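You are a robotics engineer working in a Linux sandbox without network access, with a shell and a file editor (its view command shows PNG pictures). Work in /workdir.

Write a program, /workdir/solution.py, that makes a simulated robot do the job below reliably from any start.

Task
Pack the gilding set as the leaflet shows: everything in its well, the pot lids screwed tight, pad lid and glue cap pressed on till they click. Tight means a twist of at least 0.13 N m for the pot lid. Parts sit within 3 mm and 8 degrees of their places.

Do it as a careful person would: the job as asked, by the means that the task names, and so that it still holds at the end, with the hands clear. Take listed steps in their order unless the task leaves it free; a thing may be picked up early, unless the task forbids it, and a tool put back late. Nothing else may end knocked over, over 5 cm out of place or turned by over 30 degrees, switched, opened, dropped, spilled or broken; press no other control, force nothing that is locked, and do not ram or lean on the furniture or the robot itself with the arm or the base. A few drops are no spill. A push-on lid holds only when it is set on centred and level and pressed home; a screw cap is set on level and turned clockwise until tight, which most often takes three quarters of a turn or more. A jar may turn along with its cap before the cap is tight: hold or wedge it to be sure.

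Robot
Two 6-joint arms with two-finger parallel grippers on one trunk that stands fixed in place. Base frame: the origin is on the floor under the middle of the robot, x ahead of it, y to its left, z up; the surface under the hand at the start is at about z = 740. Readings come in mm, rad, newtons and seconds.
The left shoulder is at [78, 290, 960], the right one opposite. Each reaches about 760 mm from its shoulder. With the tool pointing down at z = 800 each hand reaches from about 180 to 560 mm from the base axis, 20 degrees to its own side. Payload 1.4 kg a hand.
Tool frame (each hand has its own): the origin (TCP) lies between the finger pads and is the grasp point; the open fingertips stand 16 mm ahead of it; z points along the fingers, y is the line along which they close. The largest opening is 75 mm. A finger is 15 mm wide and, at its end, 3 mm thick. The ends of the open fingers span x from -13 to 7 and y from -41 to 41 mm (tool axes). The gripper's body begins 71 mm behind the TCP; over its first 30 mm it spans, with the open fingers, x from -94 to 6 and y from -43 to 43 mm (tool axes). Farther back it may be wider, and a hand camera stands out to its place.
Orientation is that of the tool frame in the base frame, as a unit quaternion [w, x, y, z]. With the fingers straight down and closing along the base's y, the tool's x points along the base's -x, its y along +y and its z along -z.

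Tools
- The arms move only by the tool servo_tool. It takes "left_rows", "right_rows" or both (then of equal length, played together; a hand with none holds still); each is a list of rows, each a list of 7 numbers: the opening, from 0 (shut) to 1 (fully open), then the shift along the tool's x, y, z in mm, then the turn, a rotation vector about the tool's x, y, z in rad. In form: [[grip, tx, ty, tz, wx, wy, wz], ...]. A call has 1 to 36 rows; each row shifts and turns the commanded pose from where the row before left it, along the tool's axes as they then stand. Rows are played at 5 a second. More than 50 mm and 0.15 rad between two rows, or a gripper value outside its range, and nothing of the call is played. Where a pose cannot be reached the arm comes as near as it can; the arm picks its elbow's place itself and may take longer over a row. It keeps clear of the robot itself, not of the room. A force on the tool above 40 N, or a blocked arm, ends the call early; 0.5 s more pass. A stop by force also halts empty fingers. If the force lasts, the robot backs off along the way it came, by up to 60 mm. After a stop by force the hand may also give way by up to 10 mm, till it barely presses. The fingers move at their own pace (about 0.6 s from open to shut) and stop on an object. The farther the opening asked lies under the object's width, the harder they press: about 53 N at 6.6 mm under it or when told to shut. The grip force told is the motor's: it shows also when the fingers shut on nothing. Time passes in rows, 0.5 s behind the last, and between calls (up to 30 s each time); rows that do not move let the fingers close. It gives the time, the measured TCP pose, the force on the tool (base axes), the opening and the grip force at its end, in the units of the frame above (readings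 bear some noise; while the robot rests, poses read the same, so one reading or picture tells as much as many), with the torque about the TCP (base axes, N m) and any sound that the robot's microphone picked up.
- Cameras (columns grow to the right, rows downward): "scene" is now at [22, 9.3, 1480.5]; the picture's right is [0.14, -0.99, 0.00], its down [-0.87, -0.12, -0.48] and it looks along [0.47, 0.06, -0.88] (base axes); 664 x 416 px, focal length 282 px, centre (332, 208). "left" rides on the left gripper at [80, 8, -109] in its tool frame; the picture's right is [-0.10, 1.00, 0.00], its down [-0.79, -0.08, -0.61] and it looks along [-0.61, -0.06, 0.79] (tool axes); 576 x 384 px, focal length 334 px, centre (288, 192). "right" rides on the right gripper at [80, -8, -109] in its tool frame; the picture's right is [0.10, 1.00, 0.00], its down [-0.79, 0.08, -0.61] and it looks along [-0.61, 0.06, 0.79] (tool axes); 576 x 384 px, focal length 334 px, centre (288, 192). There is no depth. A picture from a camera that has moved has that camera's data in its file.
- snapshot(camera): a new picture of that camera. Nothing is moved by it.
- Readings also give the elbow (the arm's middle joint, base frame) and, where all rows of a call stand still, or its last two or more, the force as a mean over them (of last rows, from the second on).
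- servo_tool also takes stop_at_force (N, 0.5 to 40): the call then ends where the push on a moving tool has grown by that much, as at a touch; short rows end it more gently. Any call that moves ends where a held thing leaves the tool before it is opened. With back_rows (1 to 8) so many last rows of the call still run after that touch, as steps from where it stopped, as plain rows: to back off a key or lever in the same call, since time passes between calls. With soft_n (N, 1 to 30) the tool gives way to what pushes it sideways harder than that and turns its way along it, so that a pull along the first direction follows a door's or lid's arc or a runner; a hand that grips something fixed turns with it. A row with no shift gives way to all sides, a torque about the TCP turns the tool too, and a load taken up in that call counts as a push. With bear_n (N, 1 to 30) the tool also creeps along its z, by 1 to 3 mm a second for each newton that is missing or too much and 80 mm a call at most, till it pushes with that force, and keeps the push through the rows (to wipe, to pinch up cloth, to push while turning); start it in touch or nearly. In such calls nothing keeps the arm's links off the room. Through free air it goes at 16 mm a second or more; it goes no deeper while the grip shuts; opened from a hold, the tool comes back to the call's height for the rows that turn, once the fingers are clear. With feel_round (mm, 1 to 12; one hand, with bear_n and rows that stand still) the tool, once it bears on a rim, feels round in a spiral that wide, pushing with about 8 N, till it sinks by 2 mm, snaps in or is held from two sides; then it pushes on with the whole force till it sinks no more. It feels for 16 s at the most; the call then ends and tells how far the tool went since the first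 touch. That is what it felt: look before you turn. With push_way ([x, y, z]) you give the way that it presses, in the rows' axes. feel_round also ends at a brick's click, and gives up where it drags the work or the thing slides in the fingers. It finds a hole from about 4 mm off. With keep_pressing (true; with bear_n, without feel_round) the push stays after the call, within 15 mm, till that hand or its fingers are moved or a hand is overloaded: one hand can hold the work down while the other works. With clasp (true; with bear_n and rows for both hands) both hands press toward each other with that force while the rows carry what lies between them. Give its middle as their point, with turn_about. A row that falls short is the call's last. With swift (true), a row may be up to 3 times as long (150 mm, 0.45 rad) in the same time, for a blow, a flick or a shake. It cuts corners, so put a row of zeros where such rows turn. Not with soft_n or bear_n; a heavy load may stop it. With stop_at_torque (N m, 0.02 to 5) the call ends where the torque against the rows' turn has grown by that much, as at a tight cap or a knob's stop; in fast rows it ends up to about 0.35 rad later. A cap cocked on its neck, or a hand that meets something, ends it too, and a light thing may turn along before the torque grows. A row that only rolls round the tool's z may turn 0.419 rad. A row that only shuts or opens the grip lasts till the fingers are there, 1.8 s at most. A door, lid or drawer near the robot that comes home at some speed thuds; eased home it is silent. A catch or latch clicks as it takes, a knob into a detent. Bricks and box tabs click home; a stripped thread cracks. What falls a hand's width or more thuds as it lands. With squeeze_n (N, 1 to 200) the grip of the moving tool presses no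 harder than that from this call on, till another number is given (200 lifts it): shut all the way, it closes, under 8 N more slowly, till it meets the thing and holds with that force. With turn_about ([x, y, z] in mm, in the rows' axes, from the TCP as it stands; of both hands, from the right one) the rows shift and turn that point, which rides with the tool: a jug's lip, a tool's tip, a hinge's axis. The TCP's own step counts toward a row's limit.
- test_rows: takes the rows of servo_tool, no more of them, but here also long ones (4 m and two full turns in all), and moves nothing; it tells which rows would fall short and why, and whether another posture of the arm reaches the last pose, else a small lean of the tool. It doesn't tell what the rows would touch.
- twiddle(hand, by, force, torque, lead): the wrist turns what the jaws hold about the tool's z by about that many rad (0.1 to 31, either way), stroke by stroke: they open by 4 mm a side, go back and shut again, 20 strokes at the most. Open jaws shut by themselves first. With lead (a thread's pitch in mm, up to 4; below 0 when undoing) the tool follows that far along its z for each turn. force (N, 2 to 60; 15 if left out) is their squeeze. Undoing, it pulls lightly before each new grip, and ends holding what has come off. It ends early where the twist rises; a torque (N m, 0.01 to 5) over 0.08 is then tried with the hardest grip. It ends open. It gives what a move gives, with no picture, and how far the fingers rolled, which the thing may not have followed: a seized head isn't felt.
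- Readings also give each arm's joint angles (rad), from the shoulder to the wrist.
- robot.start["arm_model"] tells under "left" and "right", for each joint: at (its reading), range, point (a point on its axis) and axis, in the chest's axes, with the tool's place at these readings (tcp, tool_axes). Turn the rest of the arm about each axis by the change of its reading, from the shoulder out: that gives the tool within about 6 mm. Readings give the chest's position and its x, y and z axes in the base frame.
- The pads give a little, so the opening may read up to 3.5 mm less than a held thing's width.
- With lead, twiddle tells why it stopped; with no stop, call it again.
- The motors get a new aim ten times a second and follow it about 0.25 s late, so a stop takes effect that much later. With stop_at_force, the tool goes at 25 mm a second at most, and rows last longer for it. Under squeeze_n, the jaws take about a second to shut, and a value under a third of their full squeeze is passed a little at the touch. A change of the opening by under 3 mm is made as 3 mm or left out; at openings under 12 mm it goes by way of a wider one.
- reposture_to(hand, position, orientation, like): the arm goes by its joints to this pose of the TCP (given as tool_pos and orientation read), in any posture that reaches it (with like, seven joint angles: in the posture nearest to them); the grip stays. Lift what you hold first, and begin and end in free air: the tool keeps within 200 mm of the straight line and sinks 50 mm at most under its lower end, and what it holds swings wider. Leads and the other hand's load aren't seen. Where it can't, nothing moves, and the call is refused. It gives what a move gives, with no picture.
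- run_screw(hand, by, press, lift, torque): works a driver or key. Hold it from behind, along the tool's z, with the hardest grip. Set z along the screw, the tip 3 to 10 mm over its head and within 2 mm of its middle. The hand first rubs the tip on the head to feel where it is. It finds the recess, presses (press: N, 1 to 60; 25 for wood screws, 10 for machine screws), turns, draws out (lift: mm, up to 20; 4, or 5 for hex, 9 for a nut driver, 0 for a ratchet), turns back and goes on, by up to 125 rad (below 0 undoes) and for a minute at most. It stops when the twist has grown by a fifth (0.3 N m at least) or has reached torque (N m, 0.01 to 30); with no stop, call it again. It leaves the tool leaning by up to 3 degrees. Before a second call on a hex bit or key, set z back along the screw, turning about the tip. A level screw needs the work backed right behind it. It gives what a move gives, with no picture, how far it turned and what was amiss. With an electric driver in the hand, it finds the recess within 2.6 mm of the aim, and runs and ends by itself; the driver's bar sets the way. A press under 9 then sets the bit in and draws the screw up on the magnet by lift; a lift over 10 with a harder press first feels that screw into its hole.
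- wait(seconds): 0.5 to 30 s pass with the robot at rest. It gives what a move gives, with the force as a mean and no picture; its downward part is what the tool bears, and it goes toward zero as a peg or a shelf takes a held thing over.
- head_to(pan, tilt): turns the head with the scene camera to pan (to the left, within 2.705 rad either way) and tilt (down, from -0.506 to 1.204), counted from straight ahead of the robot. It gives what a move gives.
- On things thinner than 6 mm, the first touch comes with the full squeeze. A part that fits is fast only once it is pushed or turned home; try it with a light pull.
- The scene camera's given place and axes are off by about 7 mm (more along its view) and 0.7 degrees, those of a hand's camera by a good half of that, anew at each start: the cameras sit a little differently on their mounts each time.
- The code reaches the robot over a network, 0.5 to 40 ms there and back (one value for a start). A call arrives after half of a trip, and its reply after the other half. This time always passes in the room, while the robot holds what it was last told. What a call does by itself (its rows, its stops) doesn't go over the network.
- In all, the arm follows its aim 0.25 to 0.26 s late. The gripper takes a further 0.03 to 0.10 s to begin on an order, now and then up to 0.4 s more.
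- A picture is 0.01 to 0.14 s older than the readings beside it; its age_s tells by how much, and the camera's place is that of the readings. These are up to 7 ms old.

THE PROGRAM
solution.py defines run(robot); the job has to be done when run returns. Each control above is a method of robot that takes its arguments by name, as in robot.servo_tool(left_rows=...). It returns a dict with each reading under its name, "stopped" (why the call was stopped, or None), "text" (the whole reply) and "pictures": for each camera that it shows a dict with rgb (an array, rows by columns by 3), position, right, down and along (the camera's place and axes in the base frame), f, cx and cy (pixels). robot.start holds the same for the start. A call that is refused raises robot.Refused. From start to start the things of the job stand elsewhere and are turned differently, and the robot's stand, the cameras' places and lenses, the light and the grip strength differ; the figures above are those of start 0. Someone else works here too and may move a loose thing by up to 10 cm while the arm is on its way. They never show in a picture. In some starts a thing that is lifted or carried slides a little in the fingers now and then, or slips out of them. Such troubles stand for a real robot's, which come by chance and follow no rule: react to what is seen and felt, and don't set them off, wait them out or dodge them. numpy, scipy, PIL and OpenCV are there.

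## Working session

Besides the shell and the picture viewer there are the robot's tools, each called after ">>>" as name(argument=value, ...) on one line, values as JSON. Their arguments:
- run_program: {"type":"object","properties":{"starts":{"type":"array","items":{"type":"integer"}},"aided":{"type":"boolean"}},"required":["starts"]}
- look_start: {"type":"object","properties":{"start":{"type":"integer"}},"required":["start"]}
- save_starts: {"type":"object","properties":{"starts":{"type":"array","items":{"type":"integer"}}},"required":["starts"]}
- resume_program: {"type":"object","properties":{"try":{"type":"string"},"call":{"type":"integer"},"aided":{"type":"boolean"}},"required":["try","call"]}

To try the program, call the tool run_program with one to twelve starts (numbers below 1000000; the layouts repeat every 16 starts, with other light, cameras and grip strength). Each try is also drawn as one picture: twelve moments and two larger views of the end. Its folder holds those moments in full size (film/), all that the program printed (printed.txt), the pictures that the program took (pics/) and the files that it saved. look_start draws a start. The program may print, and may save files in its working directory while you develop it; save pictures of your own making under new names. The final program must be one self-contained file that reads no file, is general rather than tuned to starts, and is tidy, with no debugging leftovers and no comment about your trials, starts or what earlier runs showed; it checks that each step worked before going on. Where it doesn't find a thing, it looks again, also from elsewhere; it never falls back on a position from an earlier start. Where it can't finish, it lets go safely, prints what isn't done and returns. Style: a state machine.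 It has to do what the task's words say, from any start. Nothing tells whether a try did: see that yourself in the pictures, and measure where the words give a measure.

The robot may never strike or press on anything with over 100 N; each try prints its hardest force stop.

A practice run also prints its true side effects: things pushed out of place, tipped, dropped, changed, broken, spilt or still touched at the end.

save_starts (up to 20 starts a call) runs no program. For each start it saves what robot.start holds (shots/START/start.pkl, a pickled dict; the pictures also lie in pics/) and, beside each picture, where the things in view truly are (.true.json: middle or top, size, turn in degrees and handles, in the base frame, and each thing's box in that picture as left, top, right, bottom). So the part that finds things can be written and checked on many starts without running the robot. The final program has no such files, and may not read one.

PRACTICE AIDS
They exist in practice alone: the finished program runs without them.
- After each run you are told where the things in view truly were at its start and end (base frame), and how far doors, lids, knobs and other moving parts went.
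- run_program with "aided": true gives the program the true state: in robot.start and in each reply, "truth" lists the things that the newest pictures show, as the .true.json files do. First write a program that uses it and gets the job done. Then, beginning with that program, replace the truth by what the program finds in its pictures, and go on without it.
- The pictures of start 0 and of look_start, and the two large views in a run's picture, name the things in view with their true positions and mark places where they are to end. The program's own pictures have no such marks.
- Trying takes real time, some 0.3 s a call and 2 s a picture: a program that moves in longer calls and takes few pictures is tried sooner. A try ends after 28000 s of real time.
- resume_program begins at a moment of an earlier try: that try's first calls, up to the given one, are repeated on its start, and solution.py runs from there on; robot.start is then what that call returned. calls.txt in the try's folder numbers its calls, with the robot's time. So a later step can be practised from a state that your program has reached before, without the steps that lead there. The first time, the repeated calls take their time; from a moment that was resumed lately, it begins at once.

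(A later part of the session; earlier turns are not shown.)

>>> run_program(starts=[86,87,88,89,90,91,92,93,94,95,96,100], aided=true)

```text
start 86: the program ran to its end; ended at 1511 s after 929 calls; force stops 0; side effects: none; picture: runs/034_start86/film.png
truly, at the start (base frame, mm): magenta flake pot middle [222.0, 298.0, 760.0], turned -176.0 degrees; gold flake pot middle [359.0, 441.0, 766.0], turned -70.0 degrees; blue flake pot middle [456.0, 490.0, 761.0], turned 145.0 degrees; green flake pot middle [297.0, 102.0, 766.0], turned 175.0 degrees; set sponge middle [280.0, -322.0, 752.0], turned 118.0 degrees; set sponge middle [337.0, -176.0, 763.0], turned -114.0 degrees; felt glue pad middle [534.0, -101.0, 760.0], turned 86.0 degrees; new star stamp middle [329.0, -247.0, 772.0], turned 109.0 degrees; new heart stamp middle [447.0, -255.0, 772.0], turned -58.0 degrees; tacky glue dropper middle [535.0, 159.0, 781.0], turned -77.0 degrees; stubby dusting brush middle [467.0, -332.0, 771.0], turned -116.0 degrees; pot lid middle [282.0, 400.0, 756.0], turned -90.0 degrees; pot lid middle [418.0, 372.0, 756.0], turned -161.0 degrees; pot lid middle [222.0, 389.0, 745.0], turned -97.0 degrees; pot lid middle [556.0, 325.0, 755.0], turned 43.0 degrees; glue pad lid middle [457.0, -192.0, 757.0], turned -123.0 degrees
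truly, at the end (base frame, mm): magenta flake pot middle [472.0, 203.0, 771.0], turned -92.0 degrees; gold flake pot middle [472.0, 135.0, 771.0], turned 177.0 degrees; blue flake pot middle [472.0, 67.0, 771.0], turned -3.0 degrees; green flake pot middle [472.0, -2.0, 771.0], turned -92.0 degrees; set sponge middle [398.0, 188.0, 768.0], turned -90.0 degrees; set sponge middle [398.0, 223.0, 768.0], turned -90.0 degrees; felt glue pad middle [398.0, 144.0, 772.0], turned -179.0 degrees; new star stamp middle [398.0, 99.0, 777.0], turned -90.0 degrees; new heart stamp middle [398.0, 59.0, 777.0], turned -90.0 degrees; tacky glue dropper middle [397.0, 18.0, 786.0], turned -123.0 degrees; stubby dusting brush middle [397.0, -22.0, 788.0], turned -176.0 degrees; pot lid middle [472.0, 67.0, 782.0], turned -88.0 degrees; pot lid middle [472.0, 135.0, 782.0], turned 32.0 degrees; pot lid middle [472.0, -2.0, 782.0], turned -115.0 degrees; pot lid middle [472.0, 203.0, 782.0], turned -141.0 degrees; dropper cap middle [397.0, 18.0, 809.0], turned 47.0 degrees

start 87: the program ran to its end; ended at 1534 s after 962 calls; force stops 0; side effects: none; picture: runs/034_start87/film.png
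truly, at the start (base frame, mm): magenta flake pot middle [455.0, 492.0, 760.0], turned -80.0 degrees; gold flake pot middle [457.0, 400.0, 766.0], turned -90.0 degrees; blue flake pot middle [687.0, 440.0, 755.0], turned -150.0 degrees; set sponge middle [529.0, -319.0, 752.0], turned -145.0 degrees; set sponge middle [397.0, -165.0, 763.0], turned -90.0 degrees; felt glue pad middle [357.0, 0.0, 760.0], turned -7.0 degrees; new star stamp middle [426.0, -253.0, 772.0], turned 148.0 degrees; new heart stamp middle [497.0, -235.0, 772.0], turned -90.0 degrees; tacky glue dropper middle [675.0, -109.0, 770.0], turned 177.0 degrees; stubby dusting brush middle [439.0, -81.0, 782.0], turned -1.0 degrees; pot lid middle [395.0, 419.0, 756.0], turned 108.0 degrees; pot lid middle [331.0, 92.0, 752.0], turned 129.0 degrees; pot lid middle [648.0, 194.0, 756.0], turned -73.0 degrees; pot lid middle [358.0, 211.0, 756.0], turned -129.0 degrees; glue pad lid middle [547.0, -185.0, 757.0], turned -3.0 degrees; dropper cap middle [669.0, -33.0, 748.0], turned 170.0 degrees
truly, at the end (base frame, mm): magenta flake pot middle [572.0, 202.0, 771.0], turned 178.0 degrees; gold flake pot middle [572.0, 134.0, 771.0], turned -92.0 degrees; blue flake pot middle [572.0, 66.0, 771.0], turned 178.0 degrees; green flake pot middle [572.0, -2.0, 771.0], turned 88.0 degrees; set sponge middle [497.0, 188.0, 768.0], turned 90.0 degrees; set sponge middle [496.0, 222.0, 768.0], turned 90.0 degrees; felt glue pad middle [496.0, 145.0, 772.0], turned 0.0 degrees; new star stamp middle [496.0, 98.0, 777.0], turned -90.0 degrees; new heart stamp middle [496.0, 58.0, 777.0], turned -90.0 degrees; tacky glue dropper middle [497.0, 18.0, 786.0], turned 160.0 degrees; stubby dusting brush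 middle [496.0, -22.0, 788.0], turned -31.0 degrees; pot lid middle [572.0, -2.0, 782.0], turned -16.0 degrees; pot lid middle [572.0, 66.0, 782.0], turned 120.0 degrees; pot lid middle [572.0, 202.0, 782.0], turned 136.0 degrees; pot lid middle [572.0, 134.0, 782.0], turned 49.0 degrees; glue pad lid middle [496.0, 145.0, 779.0], turned -90.0 degrees

start 88: the program ran to its end; ended at 1637 s after 961 calls; force stops 0; side effects: none; picture: runs/034_start88/film.png
truly, at the start (base frame, mm): magenta flake pot middle [302.0, 140.0, 766.0], turned -59.0 degrees; gold flake pot middle [337.0, 467.0, 766.0], turned 173.0 degrees; blue flake pot middle [519.0, 544.0, 755.0], turned 5.0 degrees; green flake pot middle [263.0, 317.0, 766.0], turned -4.0 degrees; set sponge middle [302.0, -247.0, 752.0], turned 86.0 degrees; set sponge middle [339.0, -170.0, 763.0], turned 178.0 degrees; felt glue pad middle [549.0, -206.0, 760.0], turned 44.0 degrees; new star stamp middle [297.0, -185.0, 772.0], turned -90.0 degrees; new heart stamp middle [397.0, -185.0, 772.0], turned -90.0 degrees; tacky glue dropper middle [293.0, 16.0, 781.0], turned 152.0 degrees; stubby dusting brush middle [411.0, -246.0, 771.0], turned -41.0 degrees; pot lid middle [280.0, 502.0, 756.0], turned -92.0 degrees; pot lid middle [290.0, 400.0, 756.0], turned 50.0 degrees; pot lid middle [428.0, 490.0, 756.0], turned 170.0 degrees; pot lid middle [575.0, 450.0, 745.0], turned -98.0 degrees; glue pad lid middle [425.0, -113.0, 757.0], turned 34.0 degrees
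truly, at the end (base frame, mm): magenta flake pot middle [472.0, 252.0, 771.0], turned 178.0 degrees; gold flake pot middle [472.0, 184.0, 771.0], turned 88.0 degrees; blue flake pot middle [472.0, 116.0, 771.0], turned 177.0 degrees; green flake pot middle [472.0, 48.0, 771.0], turned 177.0 degrees; set sponge middle [397.0, 238.0, 768.0], turned -90.0 degrees; set sponge middle [398.0, 272.0, 768.0], turned -90.0 degrees; felt glue pad middle [398.0, 195.0, 772.0], turned 0.0 degrees; new star stamp middle [396.0, 148.0, 777.0], turned -90.0 degrees; new heart stamp middle [397.0, 108.0, 777.0], turned -90.0 degrees; tacky glue dropper middle [396.0, 68.0, 786.0], turned -148.0 degrees; stubby dusting brush middle [396.0, 29.0, 788.0], turned -41.0 degrees; pot lid middle [472.0, 48.0, 782.0], turned 116.0 degrees; pot lid middle [472.0, 184.0, 782.0], turned 153.0 degrees; pot lid middle [472.0, 116.0, 782.0], turned -103.0 degrees; pot lid middle [472.0, 252.0, 782.0], turned 86.0 degrees; glue pad lid middle [398.0, 195.0, 779.0], turned 0.0 degrees

start 89: the program ran to its end; ended at 1366 s after 811 calls; force stops 0; side effects: none; picture: runs/034_start89/film.png
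truly, at the start (base frame, mm): magenta flake pot middle [413.0, 333.0, 766.0], turned 140.0 degrees; gold flake pot middle [384.0, 419.0, 766.0], turned 102.0 degrees; blue flake pot middle [307.0, 490.0, 760.0], turned 100.0 degrees; green flake pot middle [581.0, 300.0, 766.0], turned -88.0 degrees; set sponge middle [582.0, -102.0, 763.0], turned -114.0 degrees; set sponge middle [336.0, -175.0, 763.0], turned -126.0 degrees; felt glue pad middle [304.0, -2.0, 760.0], turned -33.0 degrees; new star stamp middle [347.0, -235.0, 772.0], turned -90.0 degrees; new heart stamp middle [427.0, -237.0, 772.0], turned 93.0 degrees; tacky glue dropper middle [655.0, -145.0, 770.0], turned -19.0 degrees; stubby dusting brush middle [268.0, -93.0, 771.0], turned 20.0 degrees; pot lid middle [332.0, 400.0, 756.0], turned -90.0 degrees; pot lid middle [302.0, 261.0, 756.0], turned -146.0 degrees; pot lid middle [343.0, 160.0, 756.0], turned 144.0 degrees; pot lid middle [388.0, 484.0, 752.0], turned 120.0 degrees; dropper cap middle [378.0, -298.0, 748.0], turned -40.0 degrees
truly, at the end (base frame, mm): magenta flake pot middle [522.0, 202.0, 771.0], turned 88.0 degrees; gold flake pot middle [522.0, 134.0, 771.0], turned 88.0 degrees; blue flake pot middle [522.0, 66.0, 771.0], turned -2.0 degrees; green flake pot middle [522.0, -2.0, 771.0], turned -93.0 degrees; set sponge middle [447.0, 222.0, 768.0], turned -90.0 degrees; set sponge middle [448.0, 189.0, 768.0], turned -90.0 degrees; felt glue pad middle [447.0, 145.0, 772.0], turned -180.0 degrees; new star stamp middle [447.0, 98.0, 777.0], turned -90.0 degrees; new heart stamp middle [447.0, 59.0, 777.0], turned -90.0 degrees; tacky glue dropper middle [448.0, 18.0, 786.0], turned -65.0 degrees; stubby dusting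 brush middle [446.0, -21.0, 788.0], turned -24.0 degrees; pot lid middle [522.0, 66.0, 782.0], turned 135.0 degrees; pot lid middle [522.0, 134.0, 782.0], turned -158.0 degrees; pot lid middle [522.0, 202.0, 782.0], turned 55.0 degrees; pot lid middle [522.0, -2.0, 782.0], turned -118.0 degrees; glue pad lid middle [447.0, 145.0, 779.0], turned -90.0 degrees

start 90: the program ran to its end; ended at 1622 s after 1015 calls; force stops 0; side effects: none; picture: runs/034_start90/film.png
truly, at the start (base frame, mm): magenta flake pot middle [337.0, 497.0, 755.0], turned -57.0 degrees; gold flake pot middle [454.0, 449.0, 766.0], turned -111.0 degrees; blue flake pot middle [590.0, 294.0, 766.0], turned 81.0 degrees; green flake pot middle [547.0, 453.0, 766.0], turned 123.0 degrees; set sponge middle [321.0, -19.0, 752.0], turned 33.0 degrees; set sponge middle [420.0, -174.0, 763.0], turned -177.0 degrees; felt glue pad middle [538.0, -82.0, 760.0], turned -114.0 degrees; new star stamp middle [425.0, -242.0, 772.0], turned 158.0 degrees; new heart stamp middle [525.0, -256.0, 772.0], turned -39.0 degrees; tacky glue dropper middle [698.0, -173.0, 752.0], turned -90.0 degrees; stubby dusting brush middle [454.0, -313.0, 771.0], turned 48.0 degrees; pot lid middle [382.0, 400.0, 756.0], turned -90.0 degrees; pot lid middle [417.0, 158.0, 756.0], turned -76.0 degrees; pot lid middle [678.0, 357.0, 745.0], turned -19.0 degrees; dropper cap middle [555.0, -313.0, 748.0], turned 10.0 degrees; gilding set project board middle [497.0, 100.0, 748.0], turned -90.0 degrees
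truly, at the end (base frame, mm): magenta flake pot middle [572.0, 202.0, 771.0], turned -92.0 degrees; gold flake pot middle [572.0, 134.0, 771.0], turned 178.0 degrees; blue flake pot middle [572.0, 66.0, 771.0], turned 88.0 degrees; green flake pot middle [572.0, -2.0, 771.0], turned 178.0 degrees; set sponge middle [498.0, 222.0, 768.0], turned 90.0 degrees; set sponge middle [498.0, 187.0, 768.0], turned -90.0 degrees; felt glue pad middle [498.0, 144.0, 772.0], turned -90.0 degrees; new star stamp middle [498.0, 97.0, 777.0], turned -90.0 degrees; new heart stamp middle [497.0, 57.0, 777.0], turned -90.0 degrees; tacky glue dropper middle [497.0, 17.0, 786.0], turned -28.0 degrees; stubby dusting brush middle [497.0, -22.0, 787.0], turned -87.0 degrees; pot lid middle [572.0, 66.0, 782.0], turned -146.0 degrees; pot lid middle [572.0, 202.0, 782.0], turned -151.0 degrees; pot lid middle [572.0, 134.0, 782.0], turned -165.0 degrees; pot lid middle [572.0, -2.0, 782.0], turned 42.0 degrees; dropper cap middle [497.0, 17.0, 809.0], turned 150.0 degrees

start 91: the program ran to its end; ended at 1532 s after 884 calls; force stops 0; side effects: none; picture: runs/034_start91/film.png
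truly, at the start (base frame, mm): magenta flake pot middle [407.0, 496.0, 755.0], turned -110.0 degrees; gold flake pot middle [371.0, 360.0, 766.0], turned -162.0 degrees; blue flake pot middle [493.0, 303.0, 766.0], turned -27.0 degrees; green flake pot middle [551.0, 435.0, 766.0], turned 178.0 degrees; set sponge middle [279.0, 71.0, 763.0], turned 156.0 degrees; set sponge middle [290.0, -217.0, 763.0], turned -8.0 degrees; felt glue pad middle [413.0, -325.0, 749.0], turned -78.0 degrees; new star stamp middle [357.0, -234.0, 772.0], turned -20.0 degrees; new heart stamp middle [404.0, -252.0, 772.0], turned -146.0 degrees; tacky glue dropper middle [541.0, 141.0, 781.0], turned -77.0 degrees; stubby dusting brush middle [346.0, -151.0, 782.0], turned -48.0 degrees; pot lid middle [340.0, 433.0, 756.0], turned -37.0 degrees; pot lid middle [493.0, 457.0, 756.0], turned 125.0 degrees; pot lid middle [265.0, 195.0, 756.0], turned -137.0 degrees; pot lid middle [207.0, 345.0, 745.0], turned 71.0 degrees; glue pad lid middle [445.0, -179.0, 757.0], turned 115.0 degrees
truly, at the end (base frame, mm): gold flake pot middle [471.0, 134.0, 771.0], turned 88.0 degrees; blue flake pot middle [472.0, 66.0, 771.0], turned -92.0 degrees; green flake pot middle [472.0, -2.0, 771.0], turned 178.0 degrees; set sponge middle [397.0, 221.0, 768.0], turned 90.0 degrees; set sponge middle [397.0, 188.0, 768.0], turned 90.0 degrees; felt glue pad middle [397.0, 143.0, 772.0], turned 0.0 degrees; new star stamp middle [397.0, 97.0, 777.0], turned -90.0 degrees; new heart stamp middle [396.0, 58.0, 777.0], turned -90.0 degrees; tacky glue dropper middle [396.0, 17.0, 786.0], turned -171.0 degrees; stubby dusting brush middle [397.0, -22.0, 788.0], turned -123.0 degrees; pot lid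 middle [471.0, 134.0, 782.0], turned 97.0 degrees; pot lid middle [472.0, -2.0, 782.0], turned 6.0 degrees; pot lid middle [472.0, 202.0, 782.0], turned -18.0 degrees; pot lid middle [472.0, 66.0, 782.0], turned 69.0 degrees; dropper cap middle [396.0, 17.0, 809.0], turned -13.0 degrees

start 92: the program ran to its end; ended at 1698 s after 998 calls; force stops 0; side effects: none; picture: runs/034_start92/film.png
truly, at the start (base frame, mm): magenta flake pot middle [520.0, 296.0, 766.0], turned -141.0 degrees; gold flake pot middle [457.0, 300.0, 766.0], turned -90.0 degrees; blue flake pot middle [685.0, 318.0, 755.0], turned 11.0 degrees; green flake pot middle [343.0, 22.0, 766.0], turned -44.0 degrees; set sponge middle [630.0, -285.0, 763.0], turned -37.0 degrees; set sponge middle [430.0, -304.0, 763.0], turned 165.0 degrees; felt glue pad middle [461.0, -382.0, 756.0], turned -170.0 degrees; new star stamp middle [370.0, -303.0, 772.0], turned -156.0 degrees; new heart stamp middle [553.0, -260.0, 772.0], turned -55.0 degrees; tacky glue dropper middle [637.0, 26.0, 781.0], turned -118.0 degrees; stubby dusting brush middle [374.0, -398.0, 771.0], turned 155.0 degrees; pot lid middle [390.0, 267.0, 756.0], turned -55.0 degrees; pot lid middle [582.0, 186.0, 756.0], turned -164.0 degrees; pot lid middle [628.0, 414.0, 745.0], turned 117.0 degrees; pot lid middle [651.0, 81.0, 756.0], turned 11.0 degrees; dropper cap middle [405.0, -130.0, 759.0], turned 104.0 degrees
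truly, at the end (base frame, mm): magenta flake pot middle [572.0, 102.0, 771.0], turned -92.0 degrees; gold flake pot middle [573.0, 34.0, 771.0], turned 178.0 degrees; blue flake pot middle [572.0, -34.0, 771.0], turned -2.0 degrees; green flake pot middle [572.0, -102.0, 771.0], turned -2.0 degrees; set sponge middle [498.0, 121.0, 768.0], turned -90.0 degrees; set sponge middle [497.0, 88.0, 768.0], turned 90.0 degrees; felt glue pad middle [498.0, 44.0, 772.0], turned -90.0 degrees; new star stamp middle [497.0, -2.0, 777.0], turned -90.0 degrees; new heart stamp middle [498.0, -42.0, 777.0], turned -90.0 degrees; tacky glue dropper middle [498.0, -82.0, 786.0], turned -87.0 degrees; stubby dusting brush middle [498.0, -123.0, 788.0], turned 169.0 degrees; pot lid middle [572.0, -34.0, 782.0], turned -104.0 degrees; pot lid middle [573.0, 34.0, 782.0], turned 119.0 degrees; pot lid middle [572.0, -102.0, 782.0], turned 25.0 degrees; pot lid middle [572.0, 102.0, 782.0], turned -112.0 degrees; glue pad lid middle [498.0, 44.0, 779.0], turned 1.0 degrees

start 93: the program ran to its end; ended at 1683 s after 984 calls; force stops 0; side effects: none; picture: runs/034_start93/film.png
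truly, at the start (base frame, mm): magenta flake pot middle [508.0, 391.0, 760.0], turned 95.0 degrees; gold flake pot middle [457.0, 300.0, 766.0], turned -90.0 degrees; blue flake pot middle [427.0, 393.0, 760.0], turned -55.0 degrees; green flake pot middle [324.0, 77.0, 761.0], turned 120.0 degrees; set sponge middle [349.0, -317.0, 763.0], turned -92.0 degrees; set sponge middle [462.0, -272.0, 763.0], turned 116.0 degrees; felt glue pad middle [390.0, -165.0, 760.0], turned 6.0 degrees; new star stamp middle [414.0, -350.0, 772.0], turned 25.0 degrees; new heart stamp middle [531.0, -357.0, 772.0], turned -146.0 degrees; tacky glue dropper middle [318.0, -129.0, 770.0], turned -154.0 degrees; stubby dusting brush middle [554.0, -182.0, 782.0], turned -114.0 degrees; pot lid middle [386.0, 270.0, 756.0], turned 56.0 degrees; pot lid middle [489.0, 236.0, 756.0], turned -94.0 degrees; pot lid middle [651.0, 114.0, 756.0], turned -161.0 degrees; pot lid middle [620.0, 269.0, 756.0], turned -143.0 degrees; glue pad lid middle [548.0, -274.0, 757.0], turned -26.0 degrees
truly, at the end (base frame, mm): magenta flake pot middle [572.0, 102.0, 771.0], turned -2.0 degrees; gold flake pot middle [572.0, 34.0, 771.0], turned -92.0 degrees; blue flake pot middle [572.0, -34.0, 771.0], turned -92.0 degrees; green flake pot middle [572.0, -102.0, 771.0], turned -3.0 degrees; set sponge middle [497.0, 88.0, 768.0], turned -90.0 degrees; set sponge middle [498.0, 122.0, 768.0], turned 90.0 degrees; felt glue pad middle [497.0, 43.0, 772.0], turned 0.0 degrees; new star stamp middle [497.0, -3.0, 777.0], turned -90.0 degrees; new heart stamp middle [498.0, -43.0, 777.0], turned -90.0 degrees; tacky glue dropper middle [497.0, -82.0, 786.0], turned 69.0 degrees; stubby dusting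 brush middle [497.0, -122.0, 788.0], turned 37.0 degrees; pot lid middle [572.0, -102.0, 782.0], turned -124.0 degrees; pot lid middle [572.0, 34.0, 782.0], turned 68.0 degrees; pot lid middle [572.0, 102.0, 782.0], turned 48.0 degrees; pot lid middle [572.0, -34.0, 782.0], turned 139.0 degrees; glue pad lid middle [497.0, 43.0, 779.0], turned -90.0 degrees

start 94: the program ran to its end; ended at 1454 s after 845 calls; force stops 0; side effects: none; picture: runs/034_start94/film.png
truly, at the start (base frame, mm): magenta flake pot middle [565.0, 94.0, 762.0], turned 28.0 degrees; gold flake pot middle [367.0, 339.0, 766.0], turned 27.0 degrees; blue flake pot middle [249.0, 385.0, 762.0], turned 49.0 degrees; green flake pot middle [247.0, 29.0, 766.0], turned -55.0 degrees; set sponge middle [548.0, -214.0, 763.0], turned -144.0 degrees; set sponge middle [297.0, -265.0, 763.0], turned -90.0 degrees; felt glue pad middle [455.0, -246.0, 760.0], turned 59.0 degrees; new star stamp middle [356.0, -341.0, 772.0], turned -134.0 degrees; new heart stamp middle [422.0, -346.0, 772.0], turned 141.0 degrees; tacky glue dropper middle [544.0, 36.0, 781.0], turned -79.0 degrees; stubby dusting brush middle [549.0, -388.0, 771.0], turned 76.0 degrees; pot lid middle [282.0, 300.0, 756.0], turned -90.0 degrees; pot lid middle [235.0, 205.0, 754.0], turned -111.0 degrees; pot lid middle [539.0, 305.0, 756.0], turned -161.0 degrees; pot lid middle [545.0, 186.0, 756.0], turned 105.0 degrees; glue pad lid middle [397.0, -280.0, 757.0], turned -90.0 degrees
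truly, at the end (base frame, mm): magenta flake pot middle [472.0, 102.0, 771.0], turned -91.0 degrees; blue flake pot middle [472.0, -34.0, 771.0], turned 88.0 degrees; green flake pot middle [472.0, -102.0, 771.0], turned -3.0 degrees; set sponge middle [397.0, 121.0, 768.0], turned -90.0 degrees; set sponge middle [397.0, 87.0, 768.0], turned 90.0 degrees; felt glue pad middle [396.0, 44.0, 772.0], turned 0.0 degrees; new star stamp middle [397.0, -2.0, 777.0], turned -91.0 degrees; new heart stamp middle [397.0, -43.0, 777.0], turned -90.0 degrees; tacky glue dropper middle [397.0, -82.0, 786.0], turned -137.0 degrees; stubby dusting brush middle [396.0, -123.0, 788.0], turned -89.0 degrees; pot lid middle [472.0, -102.0, 782.0], turned 44.0 degrees; pot lid middle [472.0, -34.0, 782.0], turned 105.0 degrees; pot lid middle [471.0, 34.0, 782.0], turned 62.0 degrees; pot lid middle [472.0, 102.0, 782.0], turned -163.0 degrees; glue pad lid middle [396.0, 44.0, 779.0], turned -180.0 degrees; dropper cap middle [397.0, -82.0, 809.0], turned 75.0 degrees

start 95: the program ran to its end; ended at 1699 s after 962 calls; force stops 0; side effects: none; picture: runs/034_start95/film.png
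truly, at the start (base frame, mm): magenta flake pot middle [547.0, 41.0, 766.0], turned -63.0 degrees; gold flake pot middle [373.0, 296.0, 766.0], turned -74.0 degrees; blue flake pot middle [243.0, 215.0, 766.0], turned -105.0 degrees; green flake pot middle [538.0, 393.0, 760.0], turned 155.0 degrees; set sponge middle [297.0, -96.0, 763.0], turned -172.0 degrees; set sponge middle [366.0, -289.0, 763.0], turned -106.0 degrees; felt glue pad middle [557.0, -87.0, 759.0], turned 67.0 degrees; new star stamp middle [308.0, -308.0, 772.0], turned 171.0 degrees; new heart stamp middle [397.0, -335.0, 772.0], turned -90.0 degrees; tacky glue dropper middle [219.0, -90.0, 770.0], turned 100.0 degrees; stubby dusting brush middle [417.0, -403.0, 771.0], turned -97.0 degrees; pot lid middle [294.0, 301.0, 756.0], turned 28.0 degrees; pot lid middle [342.0, 180.0, 756.0], turned -87.0 degrees; pot lid middle [236.0, 157.0, 754.0], turned 76.0 degrees; pot lid middle [412.0, 382.0, 752.0], turned -2.0 degrees; glue pad lid middle [447.0, -262.0, 757.0], turned -89.0 degrees
truly, at the end (base frame, mm): magenta flake pot middle [472.0, 102.0, 771.0], turned -91.0 degrees; gold flake pot middle [472.0, 34.0, 771.0], turned -92.0 degrees; blue flake pot middle [472.0, -34.0, 771.0], turned -2.0 degrees; green flake pot middle [472.0, -102.0, 771.0], turned -2.0 degrees; set sponge middle [397.0, 122.0, 768.0], turned -90.0 degrees; set sponge middle [397.0, 88.0, 768.0], turned -90.0 degrees; felt glue pad middle [397.0, 44.0, 772.0], turned 90.0 degrees; new star stamp middle [308.0, -308.0, 772.0], turned 171.0 degrees; new heart stamp middle [398.0, -43.0, 777.0], turned -90.0 degrees; tacky glue dropper middle [397.0, -83.0, 786.0], turned 71.0 degrees; stubby dusting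 brush middle [397.0, -122.0, 788.0], turned 102.0 degrees; pot lid middle [472.0, -34.0, 782.0], turned -80.0 degrees; pot lid middle [472.0, 102.0, 782.0], turned -88.0 degrees; pot lid middle [472.0, 34.0, 782.0], turned 60.0 degrees; pot lid middle [472.0, -102.0, 782.0], turned 96.0 degrees; glue pad lid middle [397.0, 44.0, 779.0], turned 180.0 degrees

start 96: the program ran to its end; ended at 1993 s after 1131 calls; force stops 0; side effects: none; picture: runs/034_start96/film.png
truly, at the start (base frame, mm): magenta flake pot middle [598.0, 124.0, 766.0], turned -96.0 degrees; gold flake pot middle [398.0, 407.0, 766.0], turned 132.0 degrees; blue flake pot middle [422.0, 301.0, 766.0], turned -143.0 degrees; green flake pot middle [308.0, 442.0, 760.0], turned 102.0 degrees; set sponge middle [547.0, -198.0, 763.0], turned -128.0 degrees; set sponge middle [326.0, -236.0, 763.0], turned 66.0 degrees; felt glue pad middle [280.0, -93.0, 757.0], turned -145.0 degrees; new star stamp middle [402.0, -303.0, 772.0], turned 57.0 degrees; new heart stamp middle [474.0, -274.0, 772.0], turned -1.0 degrees; tacky glue dropper middle [320.0, -342.0, 770.0], turned -133.0 degrees; stubby dusting brush middle [362.0, -62.0, 782.0], turned -108.0 degrees; pot lid middle [332.0, 350.0, 756.0], turned -90.0 degrees; pot lid middle [356.0, 74.0, 756.0], turned 113.0 degrees; pot lid middle [357.0, 261.0, 756.0], turned -108.0 degrees; pot lid middle [507.0, 480.0, 745.0], turned -99.0 degrees; glue pad lid middle [447.0, -230.0, 757.0], turned -90.0 degrees
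truly, at the end (base frame, mm): magenta flake pot middle [522.0, 152.0, 771.0], turned 178.0 degrees; gold flake pot middle [522.0, 84.0, 771.0], turned 88.0 degrees; blue flake pot middle [522.0, 16.0, 771.0], turned -2.0 degrees; green flake pot middle [522.0, -52.0, 771.0], turned -2.0 degrees; set sponge middle [446.0, 172.0, 768.0], turned 90.0 degrees; set sponge middle [446.0, 137.0, 768.0], turned -90.0 degrees; felt glue pad middle [447.0, 93.0, 772.0], turned 180.0 degrees; new star stamp middle [447.0, 47.0, 777.0], turned -89.0 degrees; new heart stamp middle [447.0, 8.0, 777.0], turned -90.0 degrees; tacky glue dropper middle [448.0, -33.0, 786.0], turned -28.0 degrees; stubby dusting brush middle [448.0, -73.0, 788.0], turned 42.0 degrees; pot lid middle [522.0, 16.0, 782.0], turned -179.0 degrees; pot lid middle [522.0, 152.0, 782.0], turned 161.0 degrees; pot lid middle [522.0, 84.0, 782.0], turned -20.0 degrees; pot lid middle [522.0, -52.0, 782.0], turned -11.0 degrees; glue pad lid middle [447.0, 93.0, 779.0], turned 179.0 degrees

start 100: the program ran to its end; ended at 1644 s after 1002 calls; force stops 0; side effects: none; picture: runs/034_start100/film.png
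truly, at the start (base frame, mm): magenta flake pot middle [244.0, 346.0, 766.0], turned -84.0 degrees; gold flake pot middle [357.0, 400.0, 766.0], turned -90.0 degrees; blue flake pot middle [419.0, 450.0, 766.0], turned 32.0 degrees; green flake pot middle [212.0, 166.0, 758.0], turned 164.0 degrees; set sponge middle [523.0, -94.0, 763.0], turned -73.0 degrees; set sponge middle [297.0, -165.0, 763.0], turned -90.0 degrees; felt glue pad middle [308.0, 137.0, 760.0], turned 164.0 degrees; new star stamp middle [312.0, -255.0, 772.0], turned -21.0 degrees; new heart stamp middle [431.0, -213.0, 772.0], turned -17.0 degrees; tacky glue dropper middle [584.0, -216.0, 770.0], turned 162.0 degrees; stubby dusting brush middle [443.0, -316.0, 771.0], turned 112.0 degrees; pot lid middle [282.0, 400.0, 756.0], turned -90.0 degrees; pot lid middle [269.0, 259.0, 756.0], turned 101.0 degrees; pot lid middle [682.0, 406.0, 745.0], turned 159.0 degrees; pot lid middle [314.0, 485.0, 752.0], turned -39.0 degrees; glue pad lid middle [454.0, -161.0, 757.0], turned 77.0 degrees
truly, at the end (base frame, mm): magenta flake pot middle [472.0, 202.0, 771.0], turned -92.0 degrees; gold flake pot middle [472.0, 134.0, 771.0], turned 178.0 degrees; blue flake pot middle [472.0, 66.0, 771.0], turned -2.0 degrees; set sponge middle [397.0, 223.0, 768.0], turned 90.0 degrees; set sponge middle [398.0, 189.0, 768.0], turned 90.0 degrees; felt glue pad middle [398.0, 144.0, 772.0], turned 90.0 degrees; new star stamp middle [398.0, 98.0, 777.0], turned -90.0 degrees; new heart stamp middle [398.0, 58.0, 777.0], turned -90.0 degrees; tacky glue dropper middle [398.0, 18.0, 786.0], turned 134.0 degrees; stubby dusting brush middle [398.0, -23.0, 788.0], turned 81.0 degrees; pot lid middle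 [472.0, 134.0, 782.0], turned 46.0 degrees; pot lid middle [472.0, 202.0, 782.0], turned -139.0 degrees; pot lid middle [472.0, 66.0, 782.0], turned -25.0 degrees; pot lid middle [472.0, -2.0, 782.0], turned 62.0 degrees; glue pad lid middle [398.0, 144.0, 779.0], turned 0.0 degrees; dropper cap middle [398.0, 18.0, 809.0], turned 47.0 degrees
```

```bash
cd /workdir/runs; for d in 034_start*; do echo "== $d snaps $(grep -c 'heard.*snap' $d/log.txt) thud $(grep -c 'thud' $d/log.txt)"; grep -n '^!!' $d/log.txt | cut -c1-200; done
```

```text
== 034_start100 snaps 2 thud 0
81:!! INSPECT: stopped in row 14 (left hand): the arm was blocked (arm near the robot's body); the commanded pose is now the measured one
== 034_start86 snaps 2 thud 0
== 034_start87 snaps 2 thud 0
56:!! blue pot into its well: it is not between the fingers
== 034_start88 snaps 2 thud 0
== 034_start89 snaps 2 thud 0
== 034_start90 snaps 2 thud 0
== 034_start91 snaps 2 thud 0
== 034_start92 snaps 2 thud 0
275:!! lid onto the green pot: it is not between the fingers
== 034_start93 snaps 2 thud 0
== 034_start94 snaps 2 thud 0
== 034_start95 snaps 2 thud 0
520:!! Not done: star into its well
== 034_start96 snaps 2 thud 0
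53:!! gold pot into its well: it does not sit in its place
133:!! INSERT: the blue pot does not go in
```

```bash
cd /workdir/runs; grep -n "adopted\|SEARCH\|SURVEY\|star" 034_start95/log.txt | cut -c1-260 | head -60
```

```text
4:SURVEY [64] t167 real134 
5:   adopted [('gold pot', 1.18), ('blue pot', 1.17), ('pad lid', 1.14), ('dropper', 1.13), ('brush', 1.13), ('sponge', 1.08), ('green pot', 1.06), ('heart', 1.03), ('sponge', 1.03), ('lid', 1.03), ('magenta pot', 1.02), ('pad', 1.0), ('lid', 0.97), ('star', 0
6:   adopted [] missing []
7:   adopted [] missing []
354:INSPECT [687] t1160 real1592 star into its well
355:   again star v690 drift [-0.2  3.2  0.5 -0.1  0.1  0.2] None est-true [109.9 537.3  -9. ] tilt 90/0 yaw -178/171
356:   again star v692 drift [ 0.4 -0.9 -0.3 -0.3 -0.  -0.3] None est-true [109.9 537.3  -9. ] tilt 90/0 yaw -178/171
357:   again star v694 drift [ 0.8 -0.6  0.4 -0.2 -0.1 -0.1] None est-true [109.9 537.3  -9. ] tilt 90/0 yaw -178/171
358:SEARCH [694] t1182 real1610 star into its well
359:   adopted [('star', 0.83)] missing []
360:CHOOSE [703] t1198 real1624 star into its well
361:INSPECT [703] t1198 real1624 star into its well
362:   again star v705 drift [-0.6 -0.2 -0.   0.1  0.   0. ] None est-true [ 62.2 302.8  17. ] tilt 0/0 yaw 178/171
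363:   again star v707 drift [-3.  -1.7 -0.6  0.1 -0.4 -0.2] None est-true [ 62.2 302.8  17. ] tilt 0/0 yaw 178/171
364:   again star v709 drift [-0.8 -0.9  0.1 -0.2 -0.5 -0.1] None est-true [ 62.2 302.8  17. ] tilt 0/0 yaw 178/171
365:SEARCH [709] t1217 real1641 star into its well
366:   again star v722 drift [ 0.9 -0.2  0.1 -0.2 -0.  -0.1] None est-true [344.2 410.5 -20. ] tilt 90/0 yaw -170/171
367:   again star v724 drift [-0.3 -2.5  1.9 -0.  -0.4  0.1] None est-true [344.2 410.5 -20. ] tilt 90/0 yaw -170/171
368:   again star v726 drift [ 1.1 -0.   0.1 -0.3 -0.  -0.1] r0.63 moved 168 est-true [182.7 446.    8.8] tilt 93/0 yaw -119/171
369:   tri star v728 drift [-1.8  1.4  0.1 -0.3 -1.1  0.1] [r0.00 [161.4 -35.5 -28.8] 90] [r0.88 [0. 0. 0.] 93] [r0.32 [-0.5 -5.1 -2. ] 96] est-true [182.7 446.    8.8] tilt 93/0 yaw -119/171
370:   adopted [] missing ['star']
371:CHOOSE [728] t1266 real1682 star into its well
372:INSPECT [728] t1266 real1682 star into its well
373:   again star v730 drift [-0.7 -1.4 -0.9  0.2  0.3 -0.2] None est-true [182.7 446.    8.8] tilt 93/0 yaw -119/171
374:   again star v732 drift [-3.1 -1.   1.3 -0.4 -0.6 -0.4] None est-true [182.7 446.    8.8] tilt 93/0 yaw -119/171
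375:   again star v734 drift [ 0.2  1.8  1.  -0.2 -0.3  0.2] None est-true [182.7 446.    8.8] tilt 93/0 yaw -119/171
376:SEARCH [734] t1283 real1696 star into its well
377:   adopted [('star', 1.54)] missing []
378:CHOOSE [737] t1290 real1702 star into its well
379:INSPECT [737] t1290 real1702 star into its well
380:   again star v739 drift [-0.9  0.5 -0.  -0.3 -0.3  0.2] None est-true [196.1 622.9  -9. ] tilt 90/0 yaw -128/171
381:   again star v741 drift [ 1.1 -2.2 -1.1 -0.2  0.1 -0.3] None est-true [196.1 622.9  -9. ] tilt 90/0 yaw -128/171
382:   again star v743 drift [-0.2  1.5 -0.3  0.   0.3  0.2] None est-true [196.1 622.9  -9. ] tilt 90/0 yaw -128/171
383:SEARCH [743] t1309 real1718 star into its well
384:   again star v754 drift [ 1.4 -0.1  0.2 -0.3 -0.1 -0.1] None est-true [424.  551.5 -19.9] tilt 90/0 yaw 3/171
385:   again star v756 drift [ 1.3 -0.1  0.2 -0.3 -0.1 -0.1] None est-true [424.  551.5 -19.9] tilt 90/0 yaw 3/171
386:   again star v758 drift [ 1.6 -0.1  0.2 -0.3 -0.1 -0.1] None est-true [424.  551.5 -19.9] tilt 90/0 yaw 3/171
387:   adopted [] missing ['star']
388:   adopted [('star', 0.89)] missing []
389:   adopted [] missing []
390:   adopted [] missing []
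391:CHOOSE [789] t1396 real1791 star into its well
520:!! Not done: star into its well
```

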